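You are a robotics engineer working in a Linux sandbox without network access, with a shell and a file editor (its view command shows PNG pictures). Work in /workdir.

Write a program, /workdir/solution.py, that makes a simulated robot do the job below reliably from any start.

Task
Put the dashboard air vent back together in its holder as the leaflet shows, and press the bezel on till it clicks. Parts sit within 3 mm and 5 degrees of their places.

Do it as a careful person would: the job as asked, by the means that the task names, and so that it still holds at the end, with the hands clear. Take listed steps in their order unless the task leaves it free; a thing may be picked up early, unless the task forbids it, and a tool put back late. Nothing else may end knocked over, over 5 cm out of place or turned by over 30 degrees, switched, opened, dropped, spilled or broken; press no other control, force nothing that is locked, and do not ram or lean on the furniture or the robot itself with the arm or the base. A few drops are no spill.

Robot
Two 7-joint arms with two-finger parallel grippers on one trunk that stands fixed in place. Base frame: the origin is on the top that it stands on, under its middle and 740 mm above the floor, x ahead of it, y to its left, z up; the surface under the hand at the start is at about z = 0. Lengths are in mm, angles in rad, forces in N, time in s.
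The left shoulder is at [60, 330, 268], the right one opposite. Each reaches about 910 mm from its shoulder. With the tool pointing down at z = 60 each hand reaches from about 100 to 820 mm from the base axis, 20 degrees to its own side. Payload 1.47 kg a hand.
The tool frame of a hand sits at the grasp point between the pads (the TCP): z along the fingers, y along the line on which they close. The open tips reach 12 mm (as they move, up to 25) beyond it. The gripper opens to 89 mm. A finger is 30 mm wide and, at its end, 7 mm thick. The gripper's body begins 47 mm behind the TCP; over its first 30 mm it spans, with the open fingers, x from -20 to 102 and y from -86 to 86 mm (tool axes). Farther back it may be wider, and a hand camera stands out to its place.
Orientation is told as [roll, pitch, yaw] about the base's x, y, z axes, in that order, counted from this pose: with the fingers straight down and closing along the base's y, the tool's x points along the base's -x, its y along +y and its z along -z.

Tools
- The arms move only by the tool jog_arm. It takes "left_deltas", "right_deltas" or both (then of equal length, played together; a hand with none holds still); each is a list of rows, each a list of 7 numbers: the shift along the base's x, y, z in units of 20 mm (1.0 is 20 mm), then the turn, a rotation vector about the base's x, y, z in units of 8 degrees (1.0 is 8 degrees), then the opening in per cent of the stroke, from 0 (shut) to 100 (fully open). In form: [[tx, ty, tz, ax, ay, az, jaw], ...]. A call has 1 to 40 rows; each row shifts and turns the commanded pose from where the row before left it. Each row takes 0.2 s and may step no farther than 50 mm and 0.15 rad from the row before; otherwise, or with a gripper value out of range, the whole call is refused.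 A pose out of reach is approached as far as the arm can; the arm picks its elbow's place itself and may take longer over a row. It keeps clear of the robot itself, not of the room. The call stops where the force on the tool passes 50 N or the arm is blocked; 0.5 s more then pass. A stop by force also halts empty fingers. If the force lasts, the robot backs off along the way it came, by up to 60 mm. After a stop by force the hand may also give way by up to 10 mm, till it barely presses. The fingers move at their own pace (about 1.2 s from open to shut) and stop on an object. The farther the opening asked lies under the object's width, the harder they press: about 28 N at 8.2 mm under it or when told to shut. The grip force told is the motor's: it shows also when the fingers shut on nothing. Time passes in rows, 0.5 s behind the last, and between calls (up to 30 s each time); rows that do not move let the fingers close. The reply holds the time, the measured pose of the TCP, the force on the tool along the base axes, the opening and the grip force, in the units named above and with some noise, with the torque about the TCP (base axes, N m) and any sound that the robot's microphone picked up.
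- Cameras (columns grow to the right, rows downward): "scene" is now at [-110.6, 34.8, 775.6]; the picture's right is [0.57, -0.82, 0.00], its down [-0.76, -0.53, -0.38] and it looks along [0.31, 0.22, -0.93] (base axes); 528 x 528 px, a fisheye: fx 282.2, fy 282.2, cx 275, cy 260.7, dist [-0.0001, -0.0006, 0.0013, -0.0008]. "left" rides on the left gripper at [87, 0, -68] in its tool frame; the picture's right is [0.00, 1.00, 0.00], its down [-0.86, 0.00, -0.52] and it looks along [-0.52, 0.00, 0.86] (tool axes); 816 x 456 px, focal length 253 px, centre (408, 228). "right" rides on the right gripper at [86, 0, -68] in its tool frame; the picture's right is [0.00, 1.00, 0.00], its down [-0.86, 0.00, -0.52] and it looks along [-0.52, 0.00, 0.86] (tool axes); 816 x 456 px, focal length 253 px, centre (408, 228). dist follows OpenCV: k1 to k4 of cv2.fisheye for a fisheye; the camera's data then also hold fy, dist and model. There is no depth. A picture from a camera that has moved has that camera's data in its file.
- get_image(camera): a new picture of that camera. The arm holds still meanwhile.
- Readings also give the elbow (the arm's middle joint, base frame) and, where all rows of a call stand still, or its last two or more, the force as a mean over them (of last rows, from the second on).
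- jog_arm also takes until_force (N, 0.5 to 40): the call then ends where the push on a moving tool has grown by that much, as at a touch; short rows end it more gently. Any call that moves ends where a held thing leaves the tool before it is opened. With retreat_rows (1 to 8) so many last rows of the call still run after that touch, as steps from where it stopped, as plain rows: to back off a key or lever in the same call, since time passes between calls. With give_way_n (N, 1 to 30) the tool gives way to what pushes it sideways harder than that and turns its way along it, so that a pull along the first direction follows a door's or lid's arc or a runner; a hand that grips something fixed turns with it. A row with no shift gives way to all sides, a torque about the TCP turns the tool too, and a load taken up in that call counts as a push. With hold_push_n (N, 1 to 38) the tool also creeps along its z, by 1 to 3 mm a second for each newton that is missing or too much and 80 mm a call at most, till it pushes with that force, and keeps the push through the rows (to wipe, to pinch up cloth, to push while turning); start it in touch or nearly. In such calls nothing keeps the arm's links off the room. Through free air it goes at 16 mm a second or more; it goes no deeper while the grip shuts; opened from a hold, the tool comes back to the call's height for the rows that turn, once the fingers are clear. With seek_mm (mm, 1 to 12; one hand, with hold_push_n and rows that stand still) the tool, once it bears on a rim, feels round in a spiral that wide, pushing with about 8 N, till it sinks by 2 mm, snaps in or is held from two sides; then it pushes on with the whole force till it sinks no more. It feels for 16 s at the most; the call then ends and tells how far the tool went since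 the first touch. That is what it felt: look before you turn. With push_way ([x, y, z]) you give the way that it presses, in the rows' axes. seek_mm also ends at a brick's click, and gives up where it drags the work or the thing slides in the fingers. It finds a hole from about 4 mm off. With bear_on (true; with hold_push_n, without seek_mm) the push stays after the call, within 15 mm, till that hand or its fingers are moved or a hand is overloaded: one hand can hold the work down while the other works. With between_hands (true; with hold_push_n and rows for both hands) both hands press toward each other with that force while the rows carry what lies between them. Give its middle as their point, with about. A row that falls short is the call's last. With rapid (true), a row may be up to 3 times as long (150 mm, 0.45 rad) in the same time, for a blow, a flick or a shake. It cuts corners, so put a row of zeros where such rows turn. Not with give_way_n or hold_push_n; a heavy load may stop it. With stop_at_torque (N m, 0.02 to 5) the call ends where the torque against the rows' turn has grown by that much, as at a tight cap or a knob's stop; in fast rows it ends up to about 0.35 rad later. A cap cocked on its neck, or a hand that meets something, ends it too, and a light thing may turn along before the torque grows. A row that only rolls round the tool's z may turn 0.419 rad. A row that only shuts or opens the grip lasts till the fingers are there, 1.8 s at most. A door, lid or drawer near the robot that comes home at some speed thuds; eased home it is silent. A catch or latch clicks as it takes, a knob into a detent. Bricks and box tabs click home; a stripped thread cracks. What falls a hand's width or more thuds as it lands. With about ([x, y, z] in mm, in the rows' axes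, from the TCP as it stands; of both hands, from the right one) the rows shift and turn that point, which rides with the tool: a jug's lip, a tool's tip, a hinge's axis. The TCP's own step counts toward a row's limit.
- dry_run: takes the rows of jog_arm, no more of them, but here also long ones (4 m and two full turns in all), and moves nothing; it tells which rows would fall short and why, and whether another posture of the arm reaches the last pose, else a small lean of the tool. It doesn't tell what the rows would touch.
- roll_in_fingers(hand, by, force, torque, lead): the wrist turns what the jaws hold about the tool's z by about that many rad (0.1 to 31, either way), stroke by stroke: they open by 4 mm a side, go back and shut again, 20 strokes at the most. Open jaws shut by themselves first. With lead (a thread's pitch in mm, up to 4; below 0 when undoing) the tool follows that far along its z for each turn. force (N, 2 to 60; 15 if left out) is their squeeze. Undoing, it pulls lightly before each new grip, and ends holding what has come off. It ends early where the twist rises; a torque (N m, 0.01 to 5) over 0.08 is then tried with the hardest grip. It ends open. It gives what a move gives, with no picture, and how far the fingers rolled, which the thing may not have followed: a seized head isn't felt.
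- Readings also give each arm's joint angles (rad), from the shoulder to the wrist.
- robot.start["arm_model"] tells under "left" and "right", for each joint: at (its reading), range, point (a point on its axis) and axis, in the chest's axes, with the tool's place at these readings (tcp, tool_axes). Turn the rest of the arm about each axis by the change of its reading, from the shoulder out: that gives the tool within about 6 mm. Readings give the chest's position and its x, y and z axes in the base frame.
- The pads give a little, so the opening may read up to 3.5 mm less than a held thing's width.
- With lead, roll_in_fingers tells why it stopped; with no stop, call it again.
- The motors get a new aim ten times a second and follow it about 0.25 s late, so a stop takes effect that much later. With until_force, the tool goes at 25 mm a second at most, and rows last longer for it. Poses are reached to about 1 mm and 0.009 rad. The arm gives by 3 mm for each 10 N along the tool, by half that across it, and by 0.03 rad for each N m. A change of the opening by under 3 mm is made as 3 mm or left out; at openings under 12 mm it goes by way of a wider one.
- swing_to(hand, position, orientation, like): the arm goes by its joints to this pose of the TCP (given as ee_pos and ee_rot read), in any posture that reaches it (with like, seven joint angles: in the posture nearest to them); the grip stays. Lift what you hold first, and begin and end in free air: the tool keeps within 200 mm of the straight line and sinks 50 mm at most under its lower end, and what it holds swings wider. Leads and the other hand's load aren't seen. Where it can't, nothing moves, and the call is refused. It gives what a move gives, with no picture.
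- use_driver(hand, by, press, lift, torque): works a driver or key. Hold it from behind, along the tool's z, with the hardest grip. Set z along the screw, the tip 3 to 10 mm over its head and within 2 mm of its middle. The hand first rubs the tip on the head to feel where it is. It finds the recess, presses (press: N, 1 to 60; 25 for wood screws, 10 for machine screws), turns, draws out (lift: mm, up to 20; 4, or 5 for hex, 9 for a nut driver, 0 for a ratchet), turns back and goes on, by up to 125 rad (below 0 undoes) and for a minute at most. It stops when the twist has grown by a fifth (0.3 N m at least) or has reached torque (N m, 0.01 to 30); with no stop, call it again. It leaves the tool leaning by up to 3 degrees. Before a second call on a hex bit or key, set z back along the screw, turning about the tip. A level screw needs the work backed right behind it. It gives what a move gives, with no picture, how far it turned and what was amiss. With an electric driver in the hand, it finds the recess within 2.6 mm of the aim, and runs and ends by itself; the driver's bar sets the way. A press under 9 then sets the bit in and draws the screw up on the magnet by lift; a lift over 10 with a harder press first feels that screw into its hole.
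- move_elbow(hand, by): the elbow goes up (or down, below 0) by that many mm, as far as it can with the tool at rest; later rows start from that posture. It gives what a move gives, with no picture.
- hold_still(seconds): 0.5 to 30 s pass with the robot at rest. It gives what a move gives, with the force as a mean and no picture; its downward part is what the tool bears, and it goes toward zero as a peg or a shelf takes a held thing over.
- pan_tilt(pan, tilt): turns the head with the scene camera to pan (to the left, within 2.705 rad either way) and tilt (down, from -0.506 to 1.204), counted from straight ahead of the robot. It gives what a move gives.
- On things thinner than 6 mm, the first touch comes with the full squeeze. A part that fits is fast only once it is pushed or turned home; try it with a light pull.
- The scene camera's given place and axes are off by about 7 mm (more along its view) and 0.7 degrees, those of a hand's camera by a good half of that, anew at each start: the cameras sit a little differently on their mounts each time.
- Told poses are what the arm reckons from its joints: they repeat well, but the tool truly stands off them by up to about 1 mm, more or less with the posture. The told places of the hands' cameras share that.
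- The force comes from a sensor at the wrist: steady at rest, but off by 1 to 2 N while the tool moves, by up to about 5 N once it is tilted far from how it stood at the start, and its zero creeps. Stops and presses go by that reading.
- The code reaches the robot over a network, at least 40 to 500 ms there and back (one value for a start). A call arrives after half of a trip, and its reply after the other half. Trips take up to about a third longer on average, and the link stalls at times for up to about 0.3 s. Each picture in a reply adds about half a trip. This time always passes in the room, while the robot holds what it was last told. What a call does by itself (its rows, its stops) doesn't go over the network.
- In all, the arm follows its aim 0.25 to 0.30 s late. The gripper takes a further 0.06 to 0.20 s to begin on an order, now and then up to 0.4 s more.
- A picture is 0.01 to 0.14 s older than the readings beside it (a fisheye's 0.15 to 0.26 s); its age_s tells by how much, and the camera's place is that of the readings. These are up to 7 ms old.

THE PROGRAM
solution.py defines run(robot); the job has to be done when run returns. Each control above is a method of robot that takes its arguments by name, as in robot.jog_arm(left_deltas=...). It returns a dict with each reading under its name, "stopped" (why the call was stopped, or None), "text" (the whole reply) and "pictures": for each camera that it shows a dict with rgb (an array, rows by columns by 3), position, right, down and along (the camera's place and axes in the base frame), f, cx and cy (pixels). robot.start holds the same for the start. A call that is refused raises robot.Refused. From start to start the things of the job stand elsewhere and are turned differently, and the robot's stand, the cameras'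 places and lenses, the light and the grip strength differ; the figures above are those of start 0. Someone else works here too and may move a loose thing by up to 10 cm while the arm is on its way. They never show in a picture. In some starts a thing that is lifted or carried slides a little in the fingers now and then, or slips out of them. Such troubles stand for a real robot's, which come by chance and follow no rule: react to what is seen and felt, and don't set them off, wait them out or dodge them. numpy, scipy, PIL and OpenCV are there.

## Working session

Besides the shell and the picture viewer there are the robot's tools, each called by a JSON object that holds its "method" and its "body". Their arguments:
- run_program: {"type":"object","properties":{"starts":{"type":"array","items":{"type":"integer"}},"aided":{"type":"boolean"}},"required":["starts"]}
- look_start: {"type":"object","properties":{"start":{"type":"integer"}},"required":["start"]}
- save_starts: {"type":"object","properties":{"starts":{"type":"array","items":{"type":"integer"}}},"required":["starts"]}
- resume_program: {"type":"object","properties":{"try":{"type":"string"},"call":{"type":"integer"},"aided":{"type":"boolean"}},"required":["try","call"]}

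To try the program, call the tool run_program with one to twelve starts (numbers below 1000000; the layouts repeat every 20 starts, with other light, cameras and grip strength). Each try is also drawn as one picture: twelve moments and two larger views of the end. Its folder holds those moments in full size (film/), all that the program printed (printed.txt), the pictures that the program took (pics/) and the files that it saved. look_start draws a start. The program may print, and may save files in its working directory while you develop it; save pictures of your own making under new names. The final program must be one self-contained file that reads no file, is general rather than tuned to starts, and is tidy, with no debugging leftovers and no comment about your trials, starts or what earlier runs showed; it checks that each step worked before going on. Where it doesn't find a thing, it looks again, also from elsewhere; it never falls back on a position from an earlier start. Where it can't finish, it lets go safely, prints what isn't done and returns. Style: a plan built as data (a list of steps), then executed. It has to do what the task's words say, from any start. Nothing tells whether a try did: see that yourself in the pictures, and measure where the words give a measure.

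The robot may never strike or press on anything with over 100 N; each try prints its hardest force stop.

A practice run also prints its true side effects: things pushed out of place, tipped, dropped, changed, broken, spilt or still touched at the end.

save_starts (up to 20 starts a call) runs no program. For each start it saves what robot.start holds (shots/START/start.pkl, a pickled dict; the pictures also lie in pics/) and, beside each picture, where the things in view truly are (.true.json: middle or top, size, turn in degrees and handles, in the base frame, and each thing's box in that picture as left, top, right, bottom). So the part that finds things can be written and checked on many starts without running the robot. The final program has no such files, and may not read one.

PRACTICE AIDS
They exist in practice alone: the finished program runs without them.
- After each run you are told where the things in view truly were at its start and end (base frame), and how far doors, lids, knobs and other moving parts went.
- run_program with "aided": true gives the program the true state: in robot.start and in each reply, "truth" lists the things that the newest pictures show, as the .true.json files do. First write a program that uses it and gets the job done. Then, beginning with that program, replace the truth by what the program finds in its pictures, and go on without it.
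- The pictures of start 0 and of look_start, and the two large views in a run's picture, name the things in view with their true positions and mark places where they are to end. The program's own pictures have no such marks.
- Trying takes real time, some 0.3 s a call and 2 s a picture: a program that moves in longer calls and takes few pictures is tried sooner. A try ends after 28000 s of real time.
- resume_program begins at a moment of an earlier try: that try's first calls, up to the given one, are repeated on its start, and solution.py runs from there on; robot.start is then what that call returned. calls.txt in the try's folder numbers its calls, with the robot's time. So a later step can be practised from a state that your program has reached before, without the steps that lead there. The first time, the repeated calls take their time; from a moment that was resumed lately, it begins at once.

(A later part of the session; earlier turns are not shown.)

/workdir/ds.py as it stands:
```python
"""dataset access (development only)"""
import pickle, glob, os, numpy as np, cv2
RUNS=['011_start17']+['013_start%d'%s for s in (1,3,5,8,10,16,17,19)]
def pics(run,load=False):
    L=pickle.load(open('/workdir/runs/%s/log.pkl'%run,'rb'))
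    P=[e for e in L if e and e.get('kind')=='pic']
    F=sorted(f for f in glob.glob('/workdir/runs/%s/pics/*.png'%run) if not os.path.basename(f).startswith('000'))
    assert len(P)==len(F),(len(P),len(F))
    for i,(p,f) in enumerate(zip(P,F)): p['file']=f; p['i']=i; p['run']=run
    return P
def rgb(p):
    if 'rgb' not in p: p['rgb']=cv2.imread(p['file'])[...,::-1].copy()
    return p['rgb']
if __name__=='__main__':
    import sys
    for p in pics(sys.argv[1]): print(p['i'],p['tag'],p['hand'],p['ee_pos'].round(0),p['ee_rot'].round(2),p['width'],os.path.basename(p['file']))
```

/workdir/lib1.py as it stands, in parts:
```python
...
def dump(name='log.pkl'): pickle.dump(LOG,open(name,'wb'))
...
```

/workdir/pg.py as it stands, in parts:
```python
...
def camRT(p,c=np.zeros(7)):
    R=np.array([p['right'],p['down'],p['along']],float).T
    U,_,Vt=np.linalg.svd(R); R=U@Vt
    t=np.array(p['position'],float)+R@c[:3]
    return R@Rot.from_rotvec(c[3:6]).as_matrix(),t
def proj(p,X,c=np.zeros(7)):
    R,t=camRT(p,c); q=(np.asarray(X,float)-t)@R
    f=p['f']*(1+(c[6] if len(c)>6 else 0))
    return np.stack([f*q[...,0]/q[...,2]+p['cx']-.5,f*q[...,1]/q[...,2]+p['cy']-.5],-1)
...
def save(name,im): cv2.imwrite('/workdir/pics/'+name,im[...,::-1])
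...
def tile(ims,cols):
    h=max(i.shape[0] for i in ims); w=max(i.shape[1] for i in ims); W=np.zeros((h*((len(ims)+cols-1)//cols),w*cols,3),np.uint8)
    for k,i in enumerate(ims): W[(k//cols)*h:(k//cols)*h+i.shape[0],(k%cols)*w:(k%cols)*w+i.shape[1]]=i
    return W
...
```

View /workdir/pics/a.png

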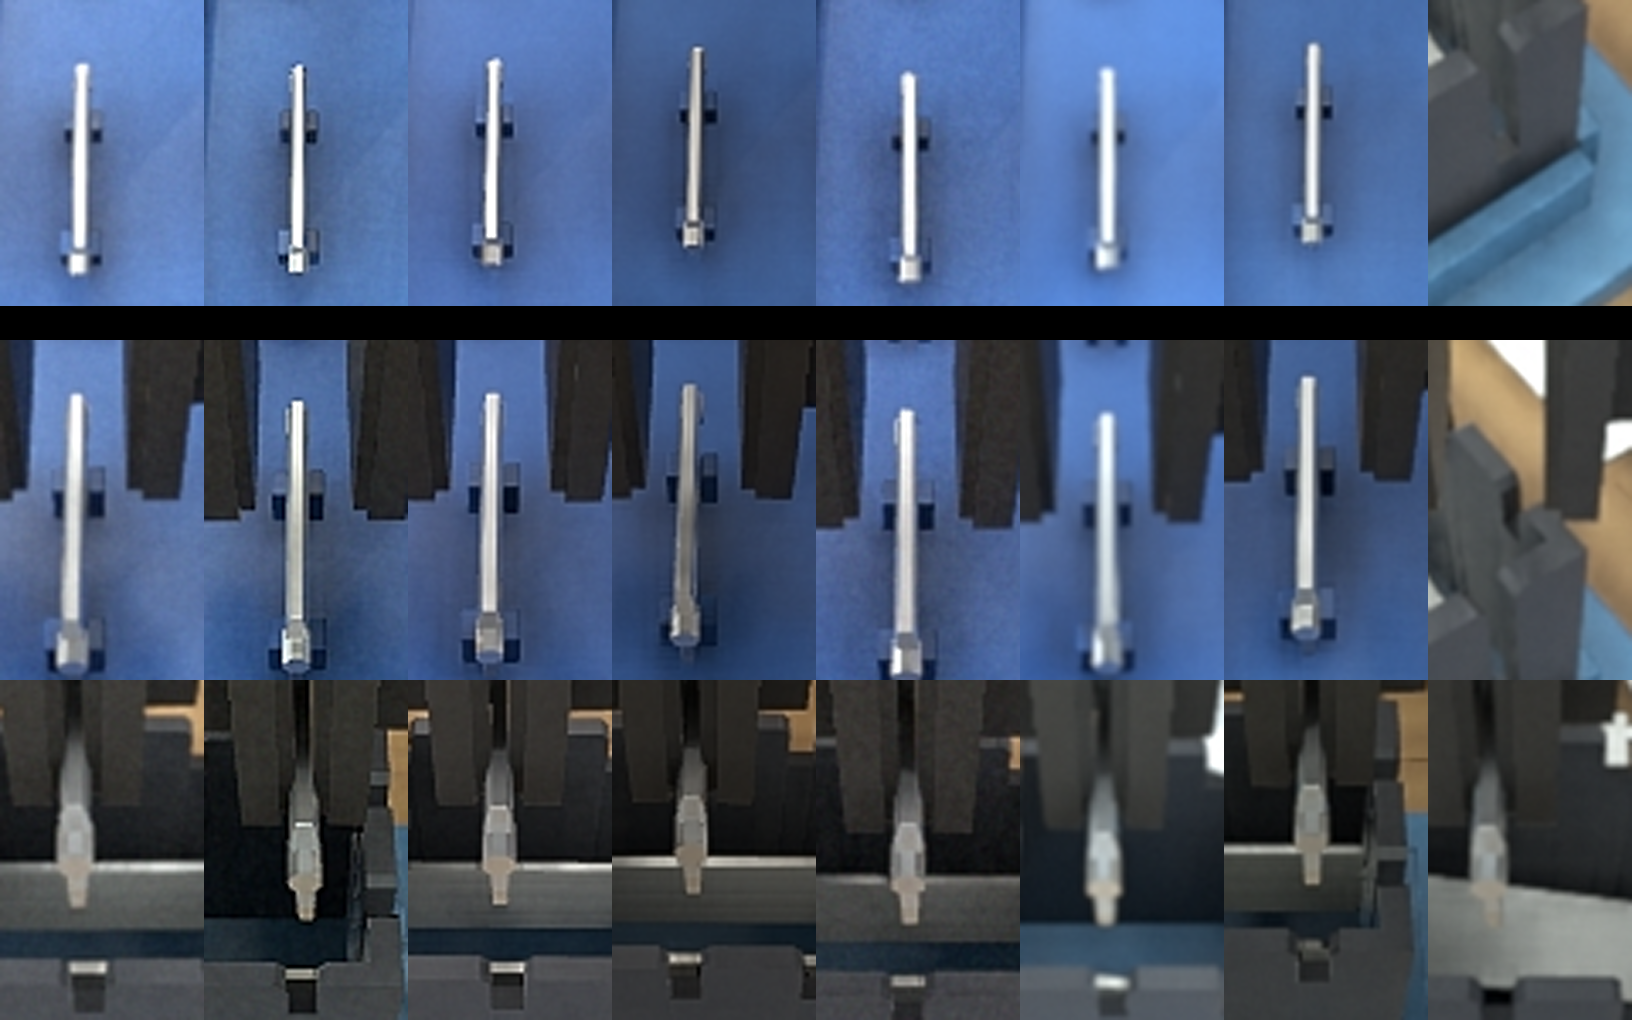

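```bash
cd /workdir; python3 ds.py 013_start17 | sed -n 28,50p; cat > z2.py <<'E'
import ds,cv2,numpy as np
from pg import tile,save,proj
P=ds.pics('013_start17')
rows=[]
def crop(p,X,w=50,h=40,s=4):
    u,v=proj(p,np.array(X,float)).astype(int)
    im=cv2.copyMakeBorder(ds.rgb(p),100,100,100,100,0); u+=100;v+=100
    if not(h<v<656-h and w<u<1016-w): return
    im=cv2.resize(im[v-h:v+h,u-w:u+w][::-1,::-1].copy(),None,fx=s,fy=s,interpolation=cv2.INTER_CUBIC); cv2.putText(im,str(p['i']),(5,20),0,.6,(255,255,0),2); rows.append(im)
for p in P:
    for t in p['truth']:
        if 'slat' in t['name'] and t['tilt']>60 and p['hand']=='left' and len(rows)<12: crop(p,t['centre'])
P=ds.pics('013_start1')
crop(P[1],[205,345,15]);crop(P[2],[295,345,15]);crop(P[17],[295,345,15]);crop(P[1],[227,-30,15])
save('a.png',tile(rows,4))
E
python3 z2.py
```

```text
27 put slat left [249. 132. 135.] [ 0.    0.   -3.14] 5.5 103_left.png
28 over slat left [191. 356. 134.] [-0.    0.   -1.76] 12.9 105_left.png
29 hover slat left [191. 356.  65.] [-0.    0.   -1.76] 12.9 107_left.png
30 lifted slat left [199. 355.  67.] [ 0.    0.   -1.76] 0.0 119_left.png
31 lost left [199. 355.  67.] [ 0.    0.   -1.76] 0.0 120_left.png
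32 over slat left [296. 423. 135.] [-0.    0.   -1.76] 12.9 122_left.png
33 hover slat left [295. 422.  66.] [ 0.    0.   -1.76] 12.9 124_left.png
34 lifted slat left [296. 422.  66.] [ 0.    0.   -1.76] 3.1 130_left.png
35 above slat left [248. 174. 130.] [ 0.    0.   -3.14] 3.1 132_left.png
36 put slat left [249. 175. 135.] [ 0.    0.   -3.14] 5.9 138_left.png
37 over slat left [251. 431. 135.] [ 0.    0.   -1.76] 12.9 141_left.png
38 hover slat left [251. 431.  66.] [-0.    0.01 -1.77] 12.9 143_left.png
39 lifted slat left [251. 430.  66.] [ 0.    0.   -1.77] 3.1 148_left.png
40 lost left [251. 400. 148.] [ 0.    0.   -1.94] 0.0 151_left.png
41 over slat left [206. 439. 135.] [ 0.    0.   -1.76] 12.9 153_left.png
42 hover slat left [207. 439.  66.] [ 0.    0.   -1.76] 12.9 155_left.png
43 lifted slat left [207. 439.  66.] [ 0.    0.   -1.76] 3.1 161_left.png
44 above slat left [249. 216. 130.] [-0.    0.   -3.14] 3.1 163_left.png
45 put slat left [249. 217. 135.] [ 0.    0.   -3.14] 5.5 169_left.png
46 check slat left [250. 160. 135.] [ 0.   -0.   -1.57] 88.9 171_left.png
47 tray right [ 290. -149.  200.] [-0.   -0.   -1.57] 88.9 173_right.png
48 over wheel right [ 209. -194.  134.] [-0.    0.   -3.14] 21.8 176_right.png
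49 hover wheel right [ 209. -193.   80.] [ 0.    0.   -3.14] 21.8 178_right.png
```

View /workdir/pics/a.png

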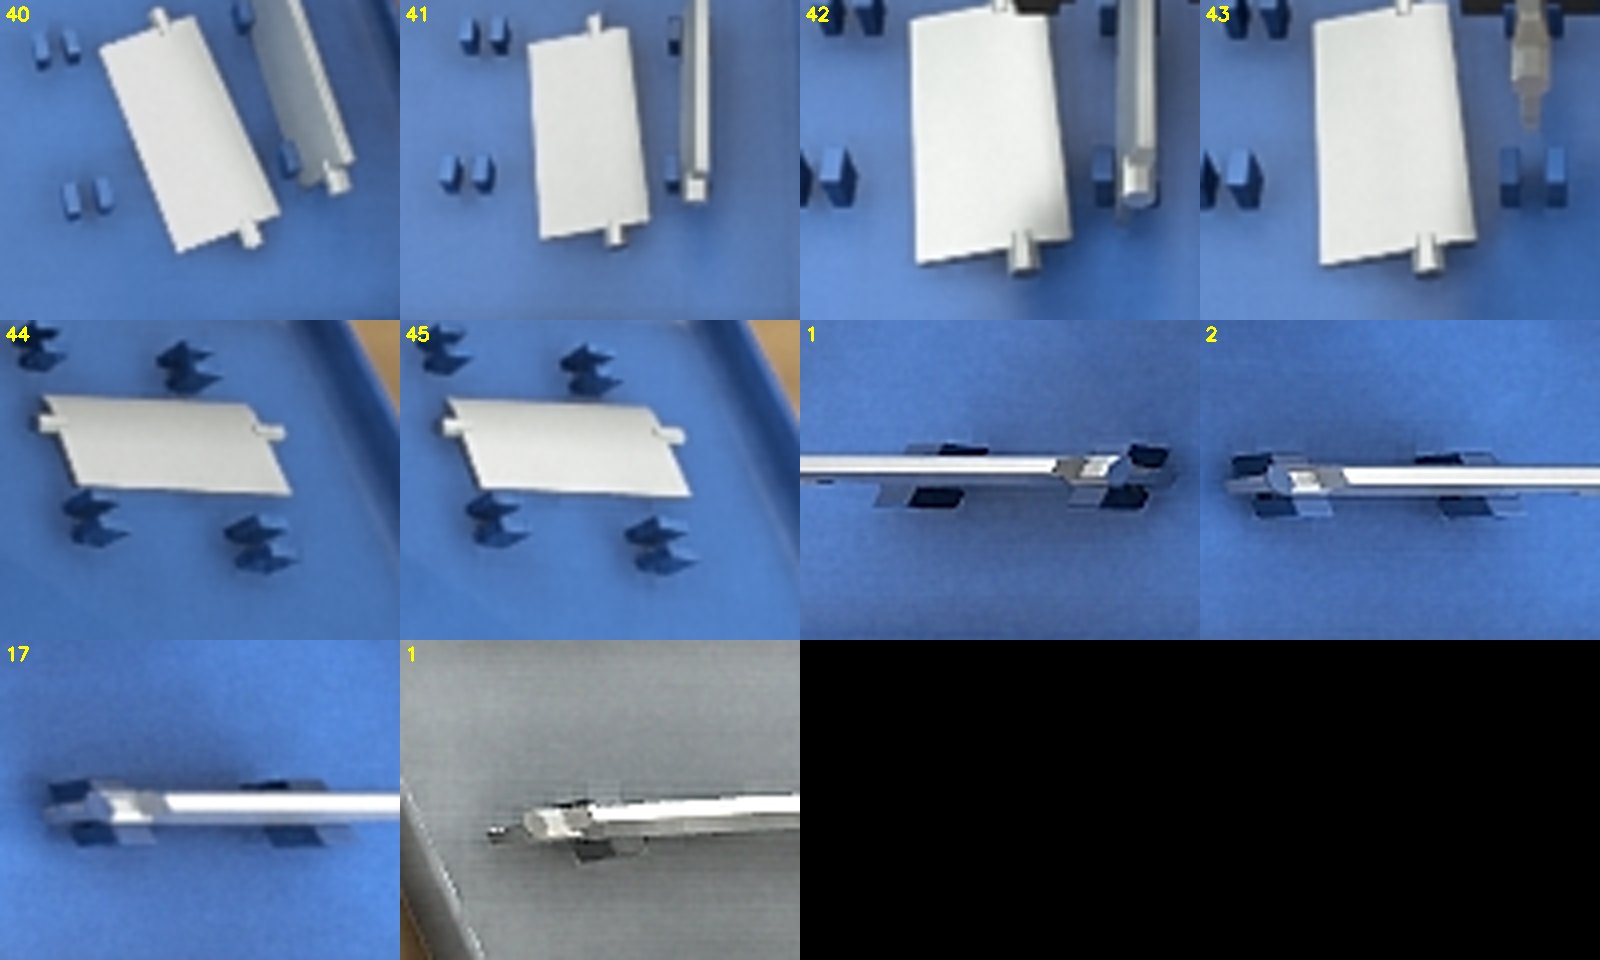

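```bash
mkdir -p /workdir/src; cd /workdir; cat > src/a_geometry.py <<'E'
"""Puts a dashboard air vent together: two vanes, six slats, the thumb wheel and the bezel.

Lengths are in mm, angles in rad, forces in N. A pose is a 4 x 4 matrix in the base frame.
A part's x runs along it, its y is the way the fingers close on it and its z points up.
A hand's frame has its origin at the TCP, z pointing up the fingers and the camera on its -x side.
"""
import math
from dataclasses import dataclass

import cv2
import numpy as np
from scipy.optimize import least_squares
from scipy.spatial.transform import Rotation
from scipy.stats import qmc

PI = math.pi


# ---------------------------------------------------------------- poses and shapes

def pose_of(position=(0, 0, 0), yaw=0.0, pitch=0.0, roll=0.0):
    pose = np.eye(4)
    pose[:3, :3] = Rotation.from_euler("xyz", [roll, pitch, yaw]).as_matrix()
    pose[:3, 3] = position
    return pose


def nudge(step):
    """The pose made of a shift step[:3] and a rotation vector step[3:]."""
    pose = pose_of(step[:3])
    pose[:3, :3] = Rotation.from_rotvec(step[3:]).as_matrix()
    return pose


def place_of(pose, points=(0, 0, 0)):
    return np.asarray(points, float) @ pose[:3, :3].T + pose[:3, 3]


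def local(pose, points):
    return (np.asarray(points, float) - pose[:3, 3]) @ pose[:3, :3]


def yaw_of(pose):
    return math.atan2(pose[1, 0], pose[0, 0])


def nearest(angle, reference, period=2 * PI):
    return angle + period * round((reference - angle) / period)


def unit(vectors):
    return vectors / (np.linalg.norm(vectors, axis=-1, keepdims=True) + 1e-12)


def prism(outline, axis, low, high):
    """The two rings of corners of a convex outline that is drawn out along an axis."""
    return np.array([np.insert(np.array(outline, float), axis, end, axis=1) for end in (low, high)])


def box(x0, x1, y0, y1, z0, z1):
    return prism([(x0, y0), (x1, y0), (x1, y1), (x0, y1)], 2, z0, z1)


def rod(axis, low, high, radius, height=0.0, sides=12):
    turn = np.linspace(0, 2 * PI, sides, endpoint=False)
    return prism(np.c_[radius * np.cos(turn), height + radius * np.sin(turn)], axis, low, high)


class Shape:
    """A union of convex prisms, with points sampled along its edges."""

    def __init__(self, prisms, spacing=2.0):
        self.solids, samples = [], []
        for low, high in prisms:
            count, middle = len(low), (low.mean(0) + high.mean(0)) / 2
            axis = unit(high[0] - low[0])
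            sides = unit(np.cross(np.roll(low, -1, 0) - low, axis))
            sides *= np.sign(sides[0] @ (low[0] - middle))
            normals = np.vstack([sides, -axis, axis])
            self.solids.append((normals, (normals * np.vstack([low, low[0], high[0]])).sum(1)))
            for i in range(count):
                j = (i + 1) % count
                for a, b, faces in ((low[i], low[j], (sides[i], -axis)), (high[i], high[j], (sides[i], axis)),
                                    (low[j], high[j], (sides[i], sides[j]))):
                    pieces = math.ceil(np.linalg.norm(b - a) / spacing)
                    samples += [(a + (b - a) * (k + 0.5) / pieces, unit(b - a), *faces) for k in range(pieces)]
        samples = np.array(samples)
        touching = sum((samples[:, 0] @ normals.T < offsets + 0.05).all(1) for normals, offsets in self.solids)
        self.points, self.tangents, self.face_a, self.face_b = samples[touching == 1].transpose(1, 0, 2)

    def hides(self, points, eye):
        """Which of the points lie behind this shape, all in its own frame."""
        hidden = np.zeros(len(points), bool)
        for normals, offsets in self.solids:
            outside = points @ normals.T - offsets + 0.2
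            closing = (points - eye) @ normals.T + 1e-9
            enter = np.where(closing > 0, outside / closing, 0).max(1)
            leave = np.where(closing < 0, outside / closing, 1).min(1)
            hidden |= np.maximum(enter, 0) < np.minimum(leave, 1)
        return hidden

    def edges_seen(self, eye):
        """Points and tangents of the creases and outlines that face an eye in the shape's frame."""
        front_a, front_b = (((eye - self.points) * face).sum(1) > 0 for face in (self.face_a, self.face_b))
        crease = (self.face_a * self.face_b).sum(1) < 0.5
        seen = (front_a != front_b) | (front_a & crease)
        seen[seen] = ~self.hides(self.points[seen], eye)
        return self.points[seen], self.tangents[seen]


# ---------------------------------------------------------------- the vent

RIM = 82.0                                  # height of the housing's walls
SLAT_NOTCHES = [37.5 - 21 * k for k in range(6)]


def notched_wall(axis, low, high, half_length, notches):
    """A wall between low and high along an axis, with chamfered notches (place, height of floor)."""
    prisms, start, start_chamfer = [], -half_length, 0.0
    for place, floor in sorted(notches) + [(half_length + 2.6, None)]:
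        end, chamfer = place - 2.6, 1.5 if floor else 0.0
        tooth = [(start, 20), (end, 20), (end, RIM - 1.5), (end - chamfer, RIM),
                 (start + start_chamfer, RIM), (start, RIM - 1.5)]
        prisms.append(prism(tooth, axis, low, high))
        if floor:
            prisms.append(prism([(end, 20), (end + 5.2, 20), (end + 5.2, floor), (end, floor)], axis, low, high))
        start, start_chamfer = end + 5.2, chamfer
    return prisms


def housing_shape():
    slats, vanes, wheel = [(x, 72) for x in SLAT_NOTCHES], [(-11, 48), (11, 48)], [(0, 72)]
    return Shape(notched_wall(1, 23, 27, 83, slats) + notched_wall(1, -27, -23, 83, slats)
                 + notched_wall(0, -83, -78, 23, vanes) + notched_wall(0, 48, 54, 23, vanes + wheel)
                 + notched_wall(0, 78, 83, 23, wheel), 2.5)


def blade_shape(half_length, pin_end):
    aerofoil = [(-0.8, -11), (0.8, -11), (1.6, 5), (1.0, 11), (-1.0, 11), (-1.6, 5)]
    return Shape([prism(aerofoil, 0, -half_length, half_length),
                  rod(0, half_length, pin_end, 2, 4), rod(0, -pin_end, -half_length, 2, 4)], 1.0)


def wheel_shape():
    return Shape([rod(1, -6, 6, 17.7, sides=24), rod(1, -11.2, 11.2, 4), rod(1, -15, 15, 2)], 1.5)


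def bezel_shape():
    bars = [box(-86, 86, 21, 30, 1, 7), box(-86, 86, -30, -21, 1, 7), box(-86, -74, -21, 21, 1, 7),
            box(74, 86, -21, 21, 1, 7), box(46, 58, -21, 21, 1, 7)]
    skirt = [box(-86, 86, 28, 30, -7, 1), box(-86, 86, -30, -28, -7, 1),
             box(-86, -84, -28, 28, -7, 1), box(84, 86, -28, 28, -7, 1)]
    return Shape(bars + skirt, 2.5)


def finger_length(opening):
    """How far the fingertips reach beyond the TCP."""
    return float(np.interp(opening, [0, 25, 60, 89], [23.5, 23.0, 19.0, 12.0]))


def finger_shape(opening):
    gap, tip = opening / 2, -finger_length(opening)
    outline = [(gap, tip), (gap + 8, tip), (gap + 20, tip + 45), (gap + 22, 47), (gap, 47)]
    return Shape([prism([(side * y, z) for y, z in outline], 0, -13, 13) for side in (-1, 1)], 50)


E
cat > src/b_vision.py <<'E'
# ---------------------------------------------------------------- seeing

class View:
    """A picture of a hand camera; mount is that camera's correction, shared by all its pictures."""

    def __init__(self, picture, mount, hand_pose, opening):
        self.rgb = np.asarray(picture["rgb"], np.float32)
        self.tones = cv2.GaussianBlur(np.sqrt(self.rgb + 8), (0, 0), 0.7)
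        axes = np.array([picture["right"], picture["down"], picture["along"]], float).T
        self.told = pose_of(picture["position"])
        self.told[:3, :3] = Rotation.from_matrix(axes).as_matrix()
        self.focal, self.centre = picture["f"], np.array([picture["cx"], picture["cy"]]) - 0.5
        self.mount, self.hand_pose = mount, hand_pose
        self.screens = [(finger_shape(opening), hand_pose)]

    def camera(self):
        return self.told @ nudge(self.mount)

    def pixels(self, points):
        seen = local(self.camera(), points)
        return self.focal * seen[..., :2] / np.maximum(seen[..., 2:], 1) + self.centre

    def in_sight(self, points):
        """Which points lie in the picture, clear of the gripper's body and of known things."""
        u, v = self.pixels(points).T
        clear = (u > 4) & (u < self.rgb.shape[1] - 5) & (v > 4) & (v < 0.9 * self.rgb.shape[0])
        for shape, pose in self.screens:
            clear[clear] = ~shape.hides(local(pose, points[clear]), local(pose, self.camera()[:3, 3]))
        return clear

    def edges(self, shape, pose):
        """The shape's visible edge points, in its own frame, and their normals in the picture."""
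        points, tangents = shape.edges_seen(local(pose, self.camera()[:3, 3]))
        run = self.pixels(place_of(pose, points + 0.1 * tangents)) - self.pixels(place_of(pose, points))
        keep = self.in_sight(place_of(pose, points)) & (np.linalg.norm(run, axis=1) > 0.04)
        return points[keep], unit(run[keep])[:, ::-1] * [-1, 1]

    def contrast(self, pixels, normals, gap=0.7):
        """The strength of the picture's edge across the normals, at a grid of pixels."""
        ahead, behind = (cv2.remap(self.tones, (pixels + side * normals).astype(np.float32), None, cv2.INTER_LINEAR)
                         for side in (gap, -gap))
        return np.linalg.norm(ahead - behind, axis=-1)

    def match(self, shape, pose, reach):
        """For each visible edge point: itself, its normal, the picture's edge nearest to it, and a weight."""
        points, normals = self.edges(shape, pose)
        if not len(points):
            return points, normals, normals, np.zeros(0)
        pixels, steps = self.pixels(place_of(pose, points)), np.arange(-reach - 0.5, reach + 0.6, 0.5)
        line = pixels[:, None] + steps[:, None] * normals[:, None]
        strength = self.contrast(line, normals[:, None])
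        before, here, after = strength[:, :-2], strength[:, 1:-1], strength[:, 2:]
        peaks = np.where((here >= before) & (here > after) & (here > 0.2), here / (here + 0.6), 0)
        best = (np.arange(len(points)), (peaks * np.exp(-(steps[1:-1] / reach) ** 2)).argmax(1))
        bend = np.minimum(before[best] - 2 * here[best] + after[best], -1e-6)
        offset = steps[1:-1][best[1]] + np.clip(0.25 * (before[best] - after[best]) / bend, -0.25, 0.25)
        return points, normals, pixels + offset[:, None] * normals, peaks[best]

    def misfit(self, matches, pose):
        points, normals, found, _ = matches
        return ((self.pixels(place_of(pose, points)) - found) * normals).sum(1)


SCATTER = 2 * qmc.Sobol(6, seed=0).random(2048) - 1


def align(views, shape, pose, slack):
    """The pose within slack (three shifts, three turns, in the shape's frame) that lies best on the edges."""
    sights = []
    for view in views:
        points, normals = view.edges(shape, pose)
        every = len(points) // 250 + 1
        if len(points):
            sights.append((view, points[::every], normals[::every]))
    if not sights:
        return pose
    steps = np.zeros((1, 6))
    for spread, gap, kept in ((1.0, 2.0, 8), (0.3, 1.2, 4), (0.1, 0.7, 1)):
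        steps = np.repeat(steps, len(SCATTER) // len(steps), 0) + spread * SCATTER * slack
        turns = Rotation.from_rotvec(steps[:, 3:]).as_matrix()
        score = 0
        for view, points, normals in sights:
            moved = points @ turns.transpose(0, 2, 1) + steps[:, None, :3]
            strength = view.contrast(view.pixels(place_of(pose, moved)), normals, gap)
            score = score + (strength / (strength + 1.0)).sum(1)
        steps = steps[np.argsort(-score)[:kept]]
    return pose @ nudge(steps[0])


def refine(views, shape, pose, slack):
    """Draws a nearly right pose onto the edges; also gives the share of the shape's edges that are found."""
    slack = np.array(slack, float)
    free = np.diag(slack)[slack > 0]
    for reach in (2.5, 1.5, 1.5):
        matches = [view.match(shape, pose, reach) for view in views]
        weights = np.concatenate([match[3] for match in matches])
        if len(weights) < 12:
            return pose, 0.0

        def misses(x):
            return np.concatenate([view.misfit(match, pose @ nudge(x @ free)) for view, match in zip(views, matches)])

        x = least_squares(lambda x: np.r_[misses(x) * weights, 0.5 * x], np.zeros(len(free)),
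                          loss="cauchy", f_scale=0.4, max_nfev=8).x
        support = np.mean((np.abs(misses(x)) < 0.8) & (weights > 0.35))
        pose = pose @ nudge(x @ free)
    return pose, float(support)


def fit(views, shape, pose, slack):
    return refine(views, shape, align(views, shape, pose, np.array(slack, float)), slack)


E
cat > t0.py <<'E'
import numpy as np,cv2,time,math,ds
from pg import tile,save
np.set_printoptions(precision=2,suppress=True,linewidth=200)
import glob
for f in sorted(glob.glob('/workdir/src/[a-c]_*.py')): exec(compile(open(f).read(),f,'exec'))
def mk(p,mount): 
    ds.rgb(p); r=p['ee_rot']; v=View(p,mount,pose_of(p['ee_pos'],r[2],r[1],r[0]),p['width']); del p['rgb']; return v
def tp(p,name,near=None):
    T=[t for t in p['truth'] if name in t['name']]
    if near is not None: T.sort(key=lambda t:np.linalg.norm(np.array(t['centre'])-near))
    t=T[0]; c=np.array(t['centre'],float)
    if name=='housing': c[2]=0
    return pose_of(c,math.radians(t['yaw']))
def show(v,items,sc=2,crop=25,gam=0.7):
    im=cv2.resize(((v.rgb/255.)**gam*255).astype(np.uint8),None,fx=sc,fy=sc,interpolation=cv2.INTER_CUBIC); Q=[]
    for shape,pose in items:
        pts,n=v.edges(shape,pose); q=np.round((v.pixels(place_of(pose,pts))+.5)*sc-.5).astype(int); Q.append(q)
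        for a in q: im[a[1]:a[1]+1+(sc>3),a[0]:a[0]+1+(sc>3)]=(0,255,0)
    q=np.concatenate(Q) if Q else []
    if crop and len(q): a=np.maximum(q.min(0)-crop,0); b=q.max(0)+crop; im=im[a[1]:b[1],a[0]:b[0]]
    return im[::-1,::-1]
E
cat > t1.py <<'E'
from t0 import *
H=housing_shape(); print(len(H.points))
ims=[]
for r in ds.RUNS[1:]:
    P=ds.pics(r)
    for p in [p for p in P if p['tag']=='cal']+[P[0]]:
        v=mk(p,np.zeros(6)); t=time.time(); T=tp(p,'housing')
        pose,s=fit([v],H,T,(6,6,6,0,0,.02)); pose,s=refine([v],H,pose,(2,2,2,.02,.02,.02))
        print(r,p['hand'],p['tag'],p['ee_rot'][2].round(2),(np.linalg.inv(T)@pose)[:3,3],round(s,2),round(time.time()-t,2))
        if r==ds.RUNS[2]: ims.append(show(v,[(H,pose)]))
save('a.png',tile(ims,3))
E
python3 t1.py
```

```text
1544
013_start1 right cal 0.0 [ 0.22 -0.09  0.52] 0.91 0.25
013_start1 right cal -3.15 [1.26 0.37 0.44] 0.94 0.18
013_start1 right cal -1.57 [0.61 0.96 0.62] 0.9 0.16
013_start1 left cal -1.57 [-1.66  4.94  3.68] 0.83 0.16
013_start1 left cal -3.14 [2.26 2.79 3.86] 0.77 0.18
013_start1 right survey -0.0 [0.61 1.1  0.84] 0.83 0.16
013_start3 right cal 0.0 [-3.11 -4.54  0.42] 0.83 0.19
013_start3 right cal -3.15 [3.4  4.74 0.78] 0.84 0.18
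013_start3 right cal -1.57 [-4.43  3.44  0.91] 0.88 0.16
013_start3 left cal -1.57 [-1.64 -0.09 -0.16] 0.9 0.16
013_start3 left cal -3.15 [-1.04  0.62  0.05] 0.88 0.18
013_start3 right survey 0.0 [-4.43 -3.54 -0.66] 0.78 0.19
013_start5 right cal -0.0 [-2.04  0.59  2.83] 0.87 0.18
013_start5 right cal -3.14 [1.36 1.99 3.22] 0.87 0.18
013_start5 right cal -1.57 [-0.99  3.19  2.68] 0.87 0.16
013_start5 left cal -1.57 [-0.58  2.4   1.56] 0.85 0.16
013_start5 left cal -3.14 [1.1  0.58 1.79] 0.83 0.17
013_start5 right survey -0.0 [-2.29  0.3   2.8 ] 0.81 0.16
013_start8 right cal 0.0 [ 0.24  4.34 -2.5 ] 0.84 0.17
013_start8 right cal -3.14 [-1.47 -3.98 -2.44] 0.85 0.17
013_start8 right cal -1.57 [ 3.44 -0.74 -2.51] 0.84 0.17
013_start8 left cal -1.57 [ 3.5   3.63 -0.76] 0.81 0.18
013_start8 left cal -3.14 [ 3.34 -2.32 -0.69] 0.88 0.2
013_start8 right survey 0.0 [-0.92  5.59 -3.42] 0.79 0.18
013_start10 right cal -0.0 [-0.38  1.11 -2.39] 0.85 0.17
013_start10 right cal -3.14 [-2.29 -0.63 -2.62] 0.88 0.18
013_start10 right cal -1.57 [-0.19 -0.79 -2.91] 0.92 0.17
013_start10 left cal -1.57 [-3.85  0.77  0.55] 0.86 0.17
013_start10 left cal -3.14 [1.64 3.48 0.95] 0.77 0.19
013_start10 right survey -0.0 [-1.17 -0.38 -1.92] 0.83 0.16
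013_start16 right cal 0.0 [ 1.47 -3.5  -3.47] 0.86 0.18
013_start16 right cal -0.27 [ 0.84 -3.73 -3.67] 0.83 0.17
013_start16 right cal -0.28 [ 0.97 -3.86 -3.48] 0.83 0.17
013_start16 left cal -1.57 [ 3.69  5.91 -8.83] 0.67 0.18
013_start16 left cal -3.14 [ 3.23 -1.49 -6.44] 0.65 0.18
013_start16 right survey 0.0 [ 0.48 -0.71 -4.83] 0.9 0.18
013_start17 right cal 0.0 [-0.7   0.21 -0.31] 0.85 0.17
013_start17 right cal -3.14 [ 1.05  0.35 -0.17] 0.9 0.17
013_start17 right cal -1.57 [ 0.06  1.41 -0.01] 0.9 0.16
013_start17 left cal -1.57 [5.5  2.12 0.38] 0.87 0.16
013_start17 left cal -3.15 [ 2.51 -5.41  0.59] 0.74 0.17
013_start17 right survey 0.0 [-1.03  0.31 -1.2 ] 0.8 0.16
013_start19 right cal -0.0 [ 4.3  -0.85  5.6 ] 0.83 0.18
013_start19 right cal -0.26 [ 4.01 -2.3   5.9 ] 0.81 0.19
013_start19 right cal -0.27 [ 3.83 -2.22  5.82] 0.81 0.17
013_start19 left cal -1.57 [-6.35  3.37  3.04] 0.7 0.17
013_start19 left cal -3.14 [4.08 6.14 4.77] 0.63 0.18
013_start19 right survey 0.0 [ 2.35 -0.27  5.  ] 0.86 0.17
```

View /workdir/pics/a.png

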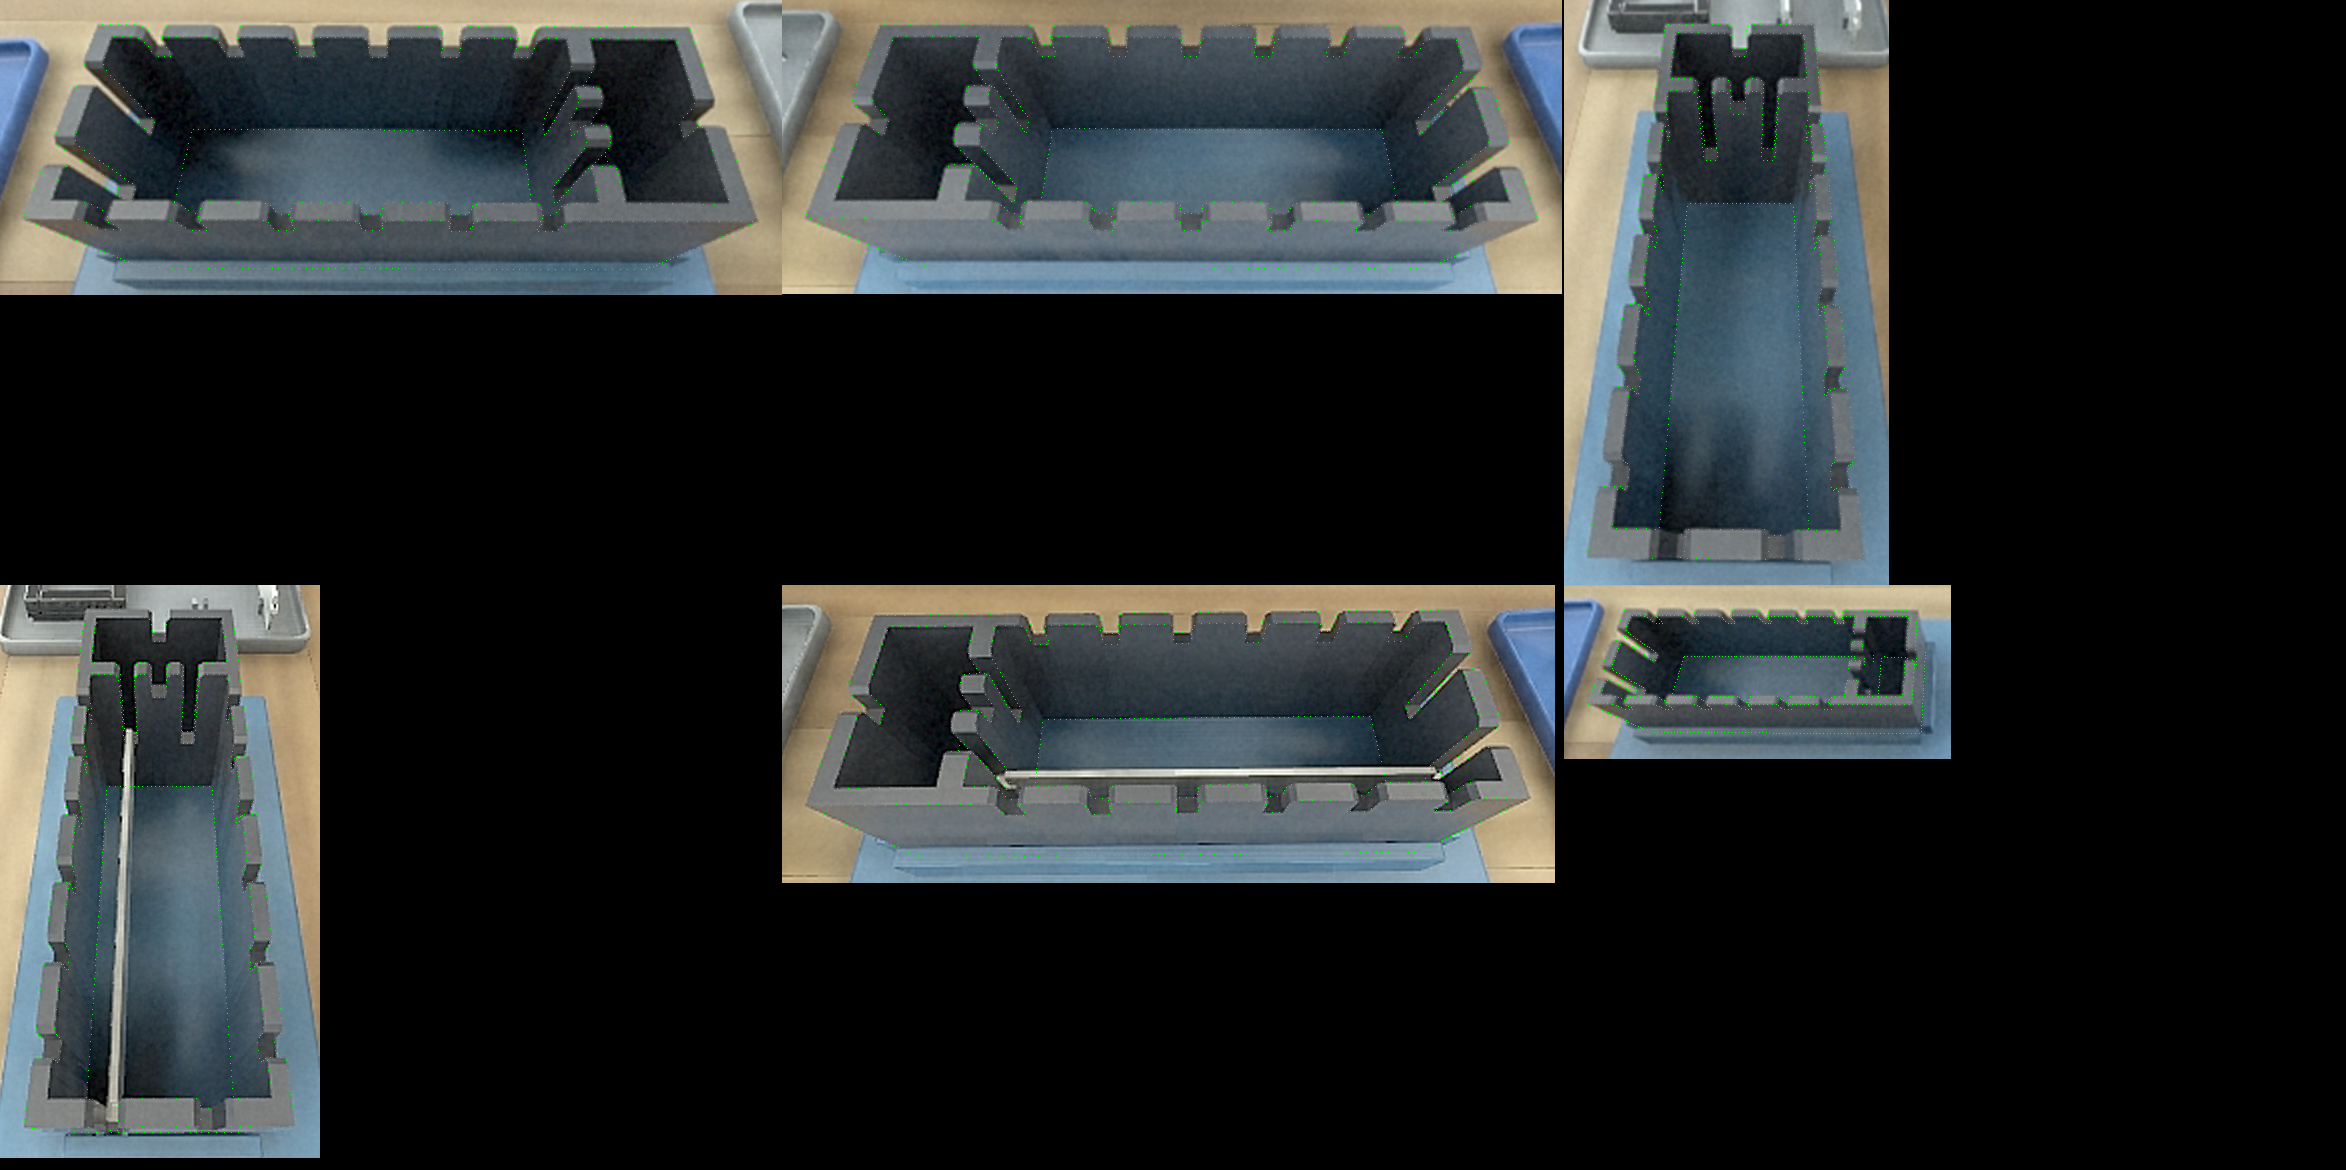

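```bash
cd /workdir; cat >> src/b_vision.py <<'E'
MOUNT_SLACK = np.array([3, 3, 5, 0.008, 0.008, 0.008])


def calibrate(views, shape, pose):
    """Corrects the views' camera mount so that they all show the level shape in one place; gives that place."""
    mount = views[0].mount
    matches = []
    for view in views:
        own, _ = fit([view], shape, pose, (12, 12, 10, 0, 0, 0.03))
        own, support = fit([view], shape, own, (3, 3, 3, 0.02, 0.02, 0.02))
        if support < 0.5:
            return None
        matches.append(view.match(shape, own, 1.5))

    def placed(x):
        return pose @ pose_of((x[6], x[7], 0), x[8] / 100)

    def misses(x):
        mount[:] = x[:6] * MOUNT_SLACK
        wobble = x[9:].reshape(-1, 3)
        return np.concatenate([view.misfit(match, pose_of(0.4 * shift) @ placed(x)) * match[3]
                               for view, match, shift in zip(views, matches, wobble)] + [x[:6], x[9:]])

    x = least_squares(misses, np.zeros(9 + 3 * len(views)), max_nfev=15).x
    mount[:] = x[:6] * MOUNT_SLACK
    return placed(x)


E
cat > t2.py <<'E'
from t0 import *
import pickle
H=housing_shape(); M={}
for r in ds.RUNS:
    P=ds.pics(r)
    for hand in ('right','left'):
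        m=np.zeros(6); C=[p for p in P if p['tag']=='cal' and p['hand']==hand]
        if hand=='right': C.append(P[0])
        V=[mk(p,m) for p in C]; T=tp(C[0],'housing'); pose=calibrate(V,H,T)
        if pose is None: print(r,hand,'fail'); continue
        M[r,hand]=m
        print(r,hand,m[:3],m[3:]*57.3,(pose-T)[:2,3],round(math.degrees(yaw_of(pose))+90,2),' per view',*[np.r_[(refine([v],H,pose,(1,1,1,0,0,.01))[0]-pose)[:3,3]].round(1) for v in V])
pickle.dump(M,open('mounts.pkl','wb'))
E
python3 t2.py
```

```text
011_start17 right [-0.92 -0.41 -0.3 ] [-0.17 -0.01  0.02] [ 0.37 -0.07] 0.01  per view [ 0.  -0.  -0.1] [0.1 0.1 0.2] [-0.1 -0.   0.2] [ 0.1 -0.  -0.6]
011_start17 left [-1.78 -4.79 -2.26] [-0.03 -0.15  0.  ] [-0.39 -0.4 ] 0.3  per view [ 0.1 -0.1 -0.1] [0.  0.1 0. ] [-0.1 -0.  -0.1]
013_start1 right [-1.42  0.22  0.77] [ 0.12  0.26 -0.16] [ 0.22 -0.71] 0.09  per view [-0.2 -0.1 -0.1] [-0.1  0.  -0.2] [ 0.1 -0.  -0.1] [0.3 0.1 0.3]
013_start1 left [-3.3  -2.41  3.61] [-0.37  0.04  0.16] [1.57 0.67] -0.11  per view [ 0.   0.  -0.1] [-0.1 -0.  -0.1]
013_start3 right [-3.35  3.5   2.93] [-0.01  0.   -0.01] [ 0.18 -0.08] -0.15  per view [-0.1 -0.2 -0.3] [ 0.1 -0.   0.1] [-0.1  0.   0.3] [ 0.2  0.5 -0.6]
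013_start3 left [-0.34  0.91  0.35] [0.09 0.1  0.08] [-0.08  0.97] 0.33  per view [-0.   0.  -0.2] [ 0.  -0.   0.1]
013_start5 right [-2.05 -2.18  2.72] [-0.34  0.07  0.  ] [1.27 0.25] -0.15  per view [-0.1 -0.1 -0.2] [-0.   0.   0.1] [ 0.  -0.  -0.3] [0.  0.1 0.4]
013_start5 left [-1.08 -2.68  1.09] [-0.49 -0.19 -0.07] [0.53 0.69] -0.11  per view [ 0. -0.  0.] [-0.  0. -0.]
013_start8 right [ 1.48 -0.54 -3.95] [ 0.43 -0.18  0.03] [0.05 0.51] 0.11  per view [0.1 0.  0.1] [-0.   0.   0.2] [-0.   0.  -0.1] [ 0.   0.1 -0.7]
013_start8 left [-2.81 -3.42 -2.34] [-0.34 -0.05  0.09] [ 0.62 -0.43] -0.36  per view [ 0.  -0.   0.1] [-0.1  0.  -0.1]
013_start10 right [ 1.38 -1.6  -2.96] [-0.58 -0.13 -0.09] [0.19 1.17] -0.11  per view [-0.1 -0.1 -0. ] [ 0.1  0.1 -0.2] [-0.1 -0.2 -0.3] [0.1 0.3 0.7]
013_start10 left [-0.78  0.05  2.2 ] [-0.86 -0.18 -0.08] [-0.75 -0.2 ] 0.04  per view [ 0.  0. -0.] [-0. -0. -0.]
013_start16 right [ 1.05  3.66 -2.34] [ 0.23  0.22 -0.43] [-2.29  0.08] 0.07  per view [-0.  -0.2  0.2] [ 0.   0.2 -0. ] [-0.1  0.   0.2] [ 0.2  0.3 -0.8]
013_start16 left [-1.02 -0.9  -7.45] [-0.51 -0.56 -0.17] [ 1.43 -0.12] 0.2  per view [ 0.1 -0.2 -0.5] [-0.1  0.   0. ]
013_start17 right [-0.96 -0.48 -0.33] [-0.18  0.01  0.02] [ 0.36 -0.06] 0.01  per view [ 0.  -0.1 -0.1] [-0.1 -0.   0. ] [0.1 0.1 0.4] [ 0.1  0.1 -0.6]
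013_start17 left [-1.47 -5.54 -2.36] [-0.22 -0.23 -0.06] [-0.24 -0.19] 0.3  per view [ 0.1 -0.  -0.1] [-0.  0. -0.]
013_start19 right [ 4.02 -3.17  4.99] [-0.18 -0.03 -0.28] [-0.66 -0.46] -0.07  per view [ 0.3 -0.2 -0.1] [-0.2 -0.1  0.2] [-0.1  0.   0.1] [ 0.1  0.6 -0.7]
013_start19 left [-3.79  0.31  7.12] [-0.82  0.01  0.19] [-0.63 -0.53] -0.39  per view [-0.  -0.2 -0. ] [-0.  -0.  -0.3]
```

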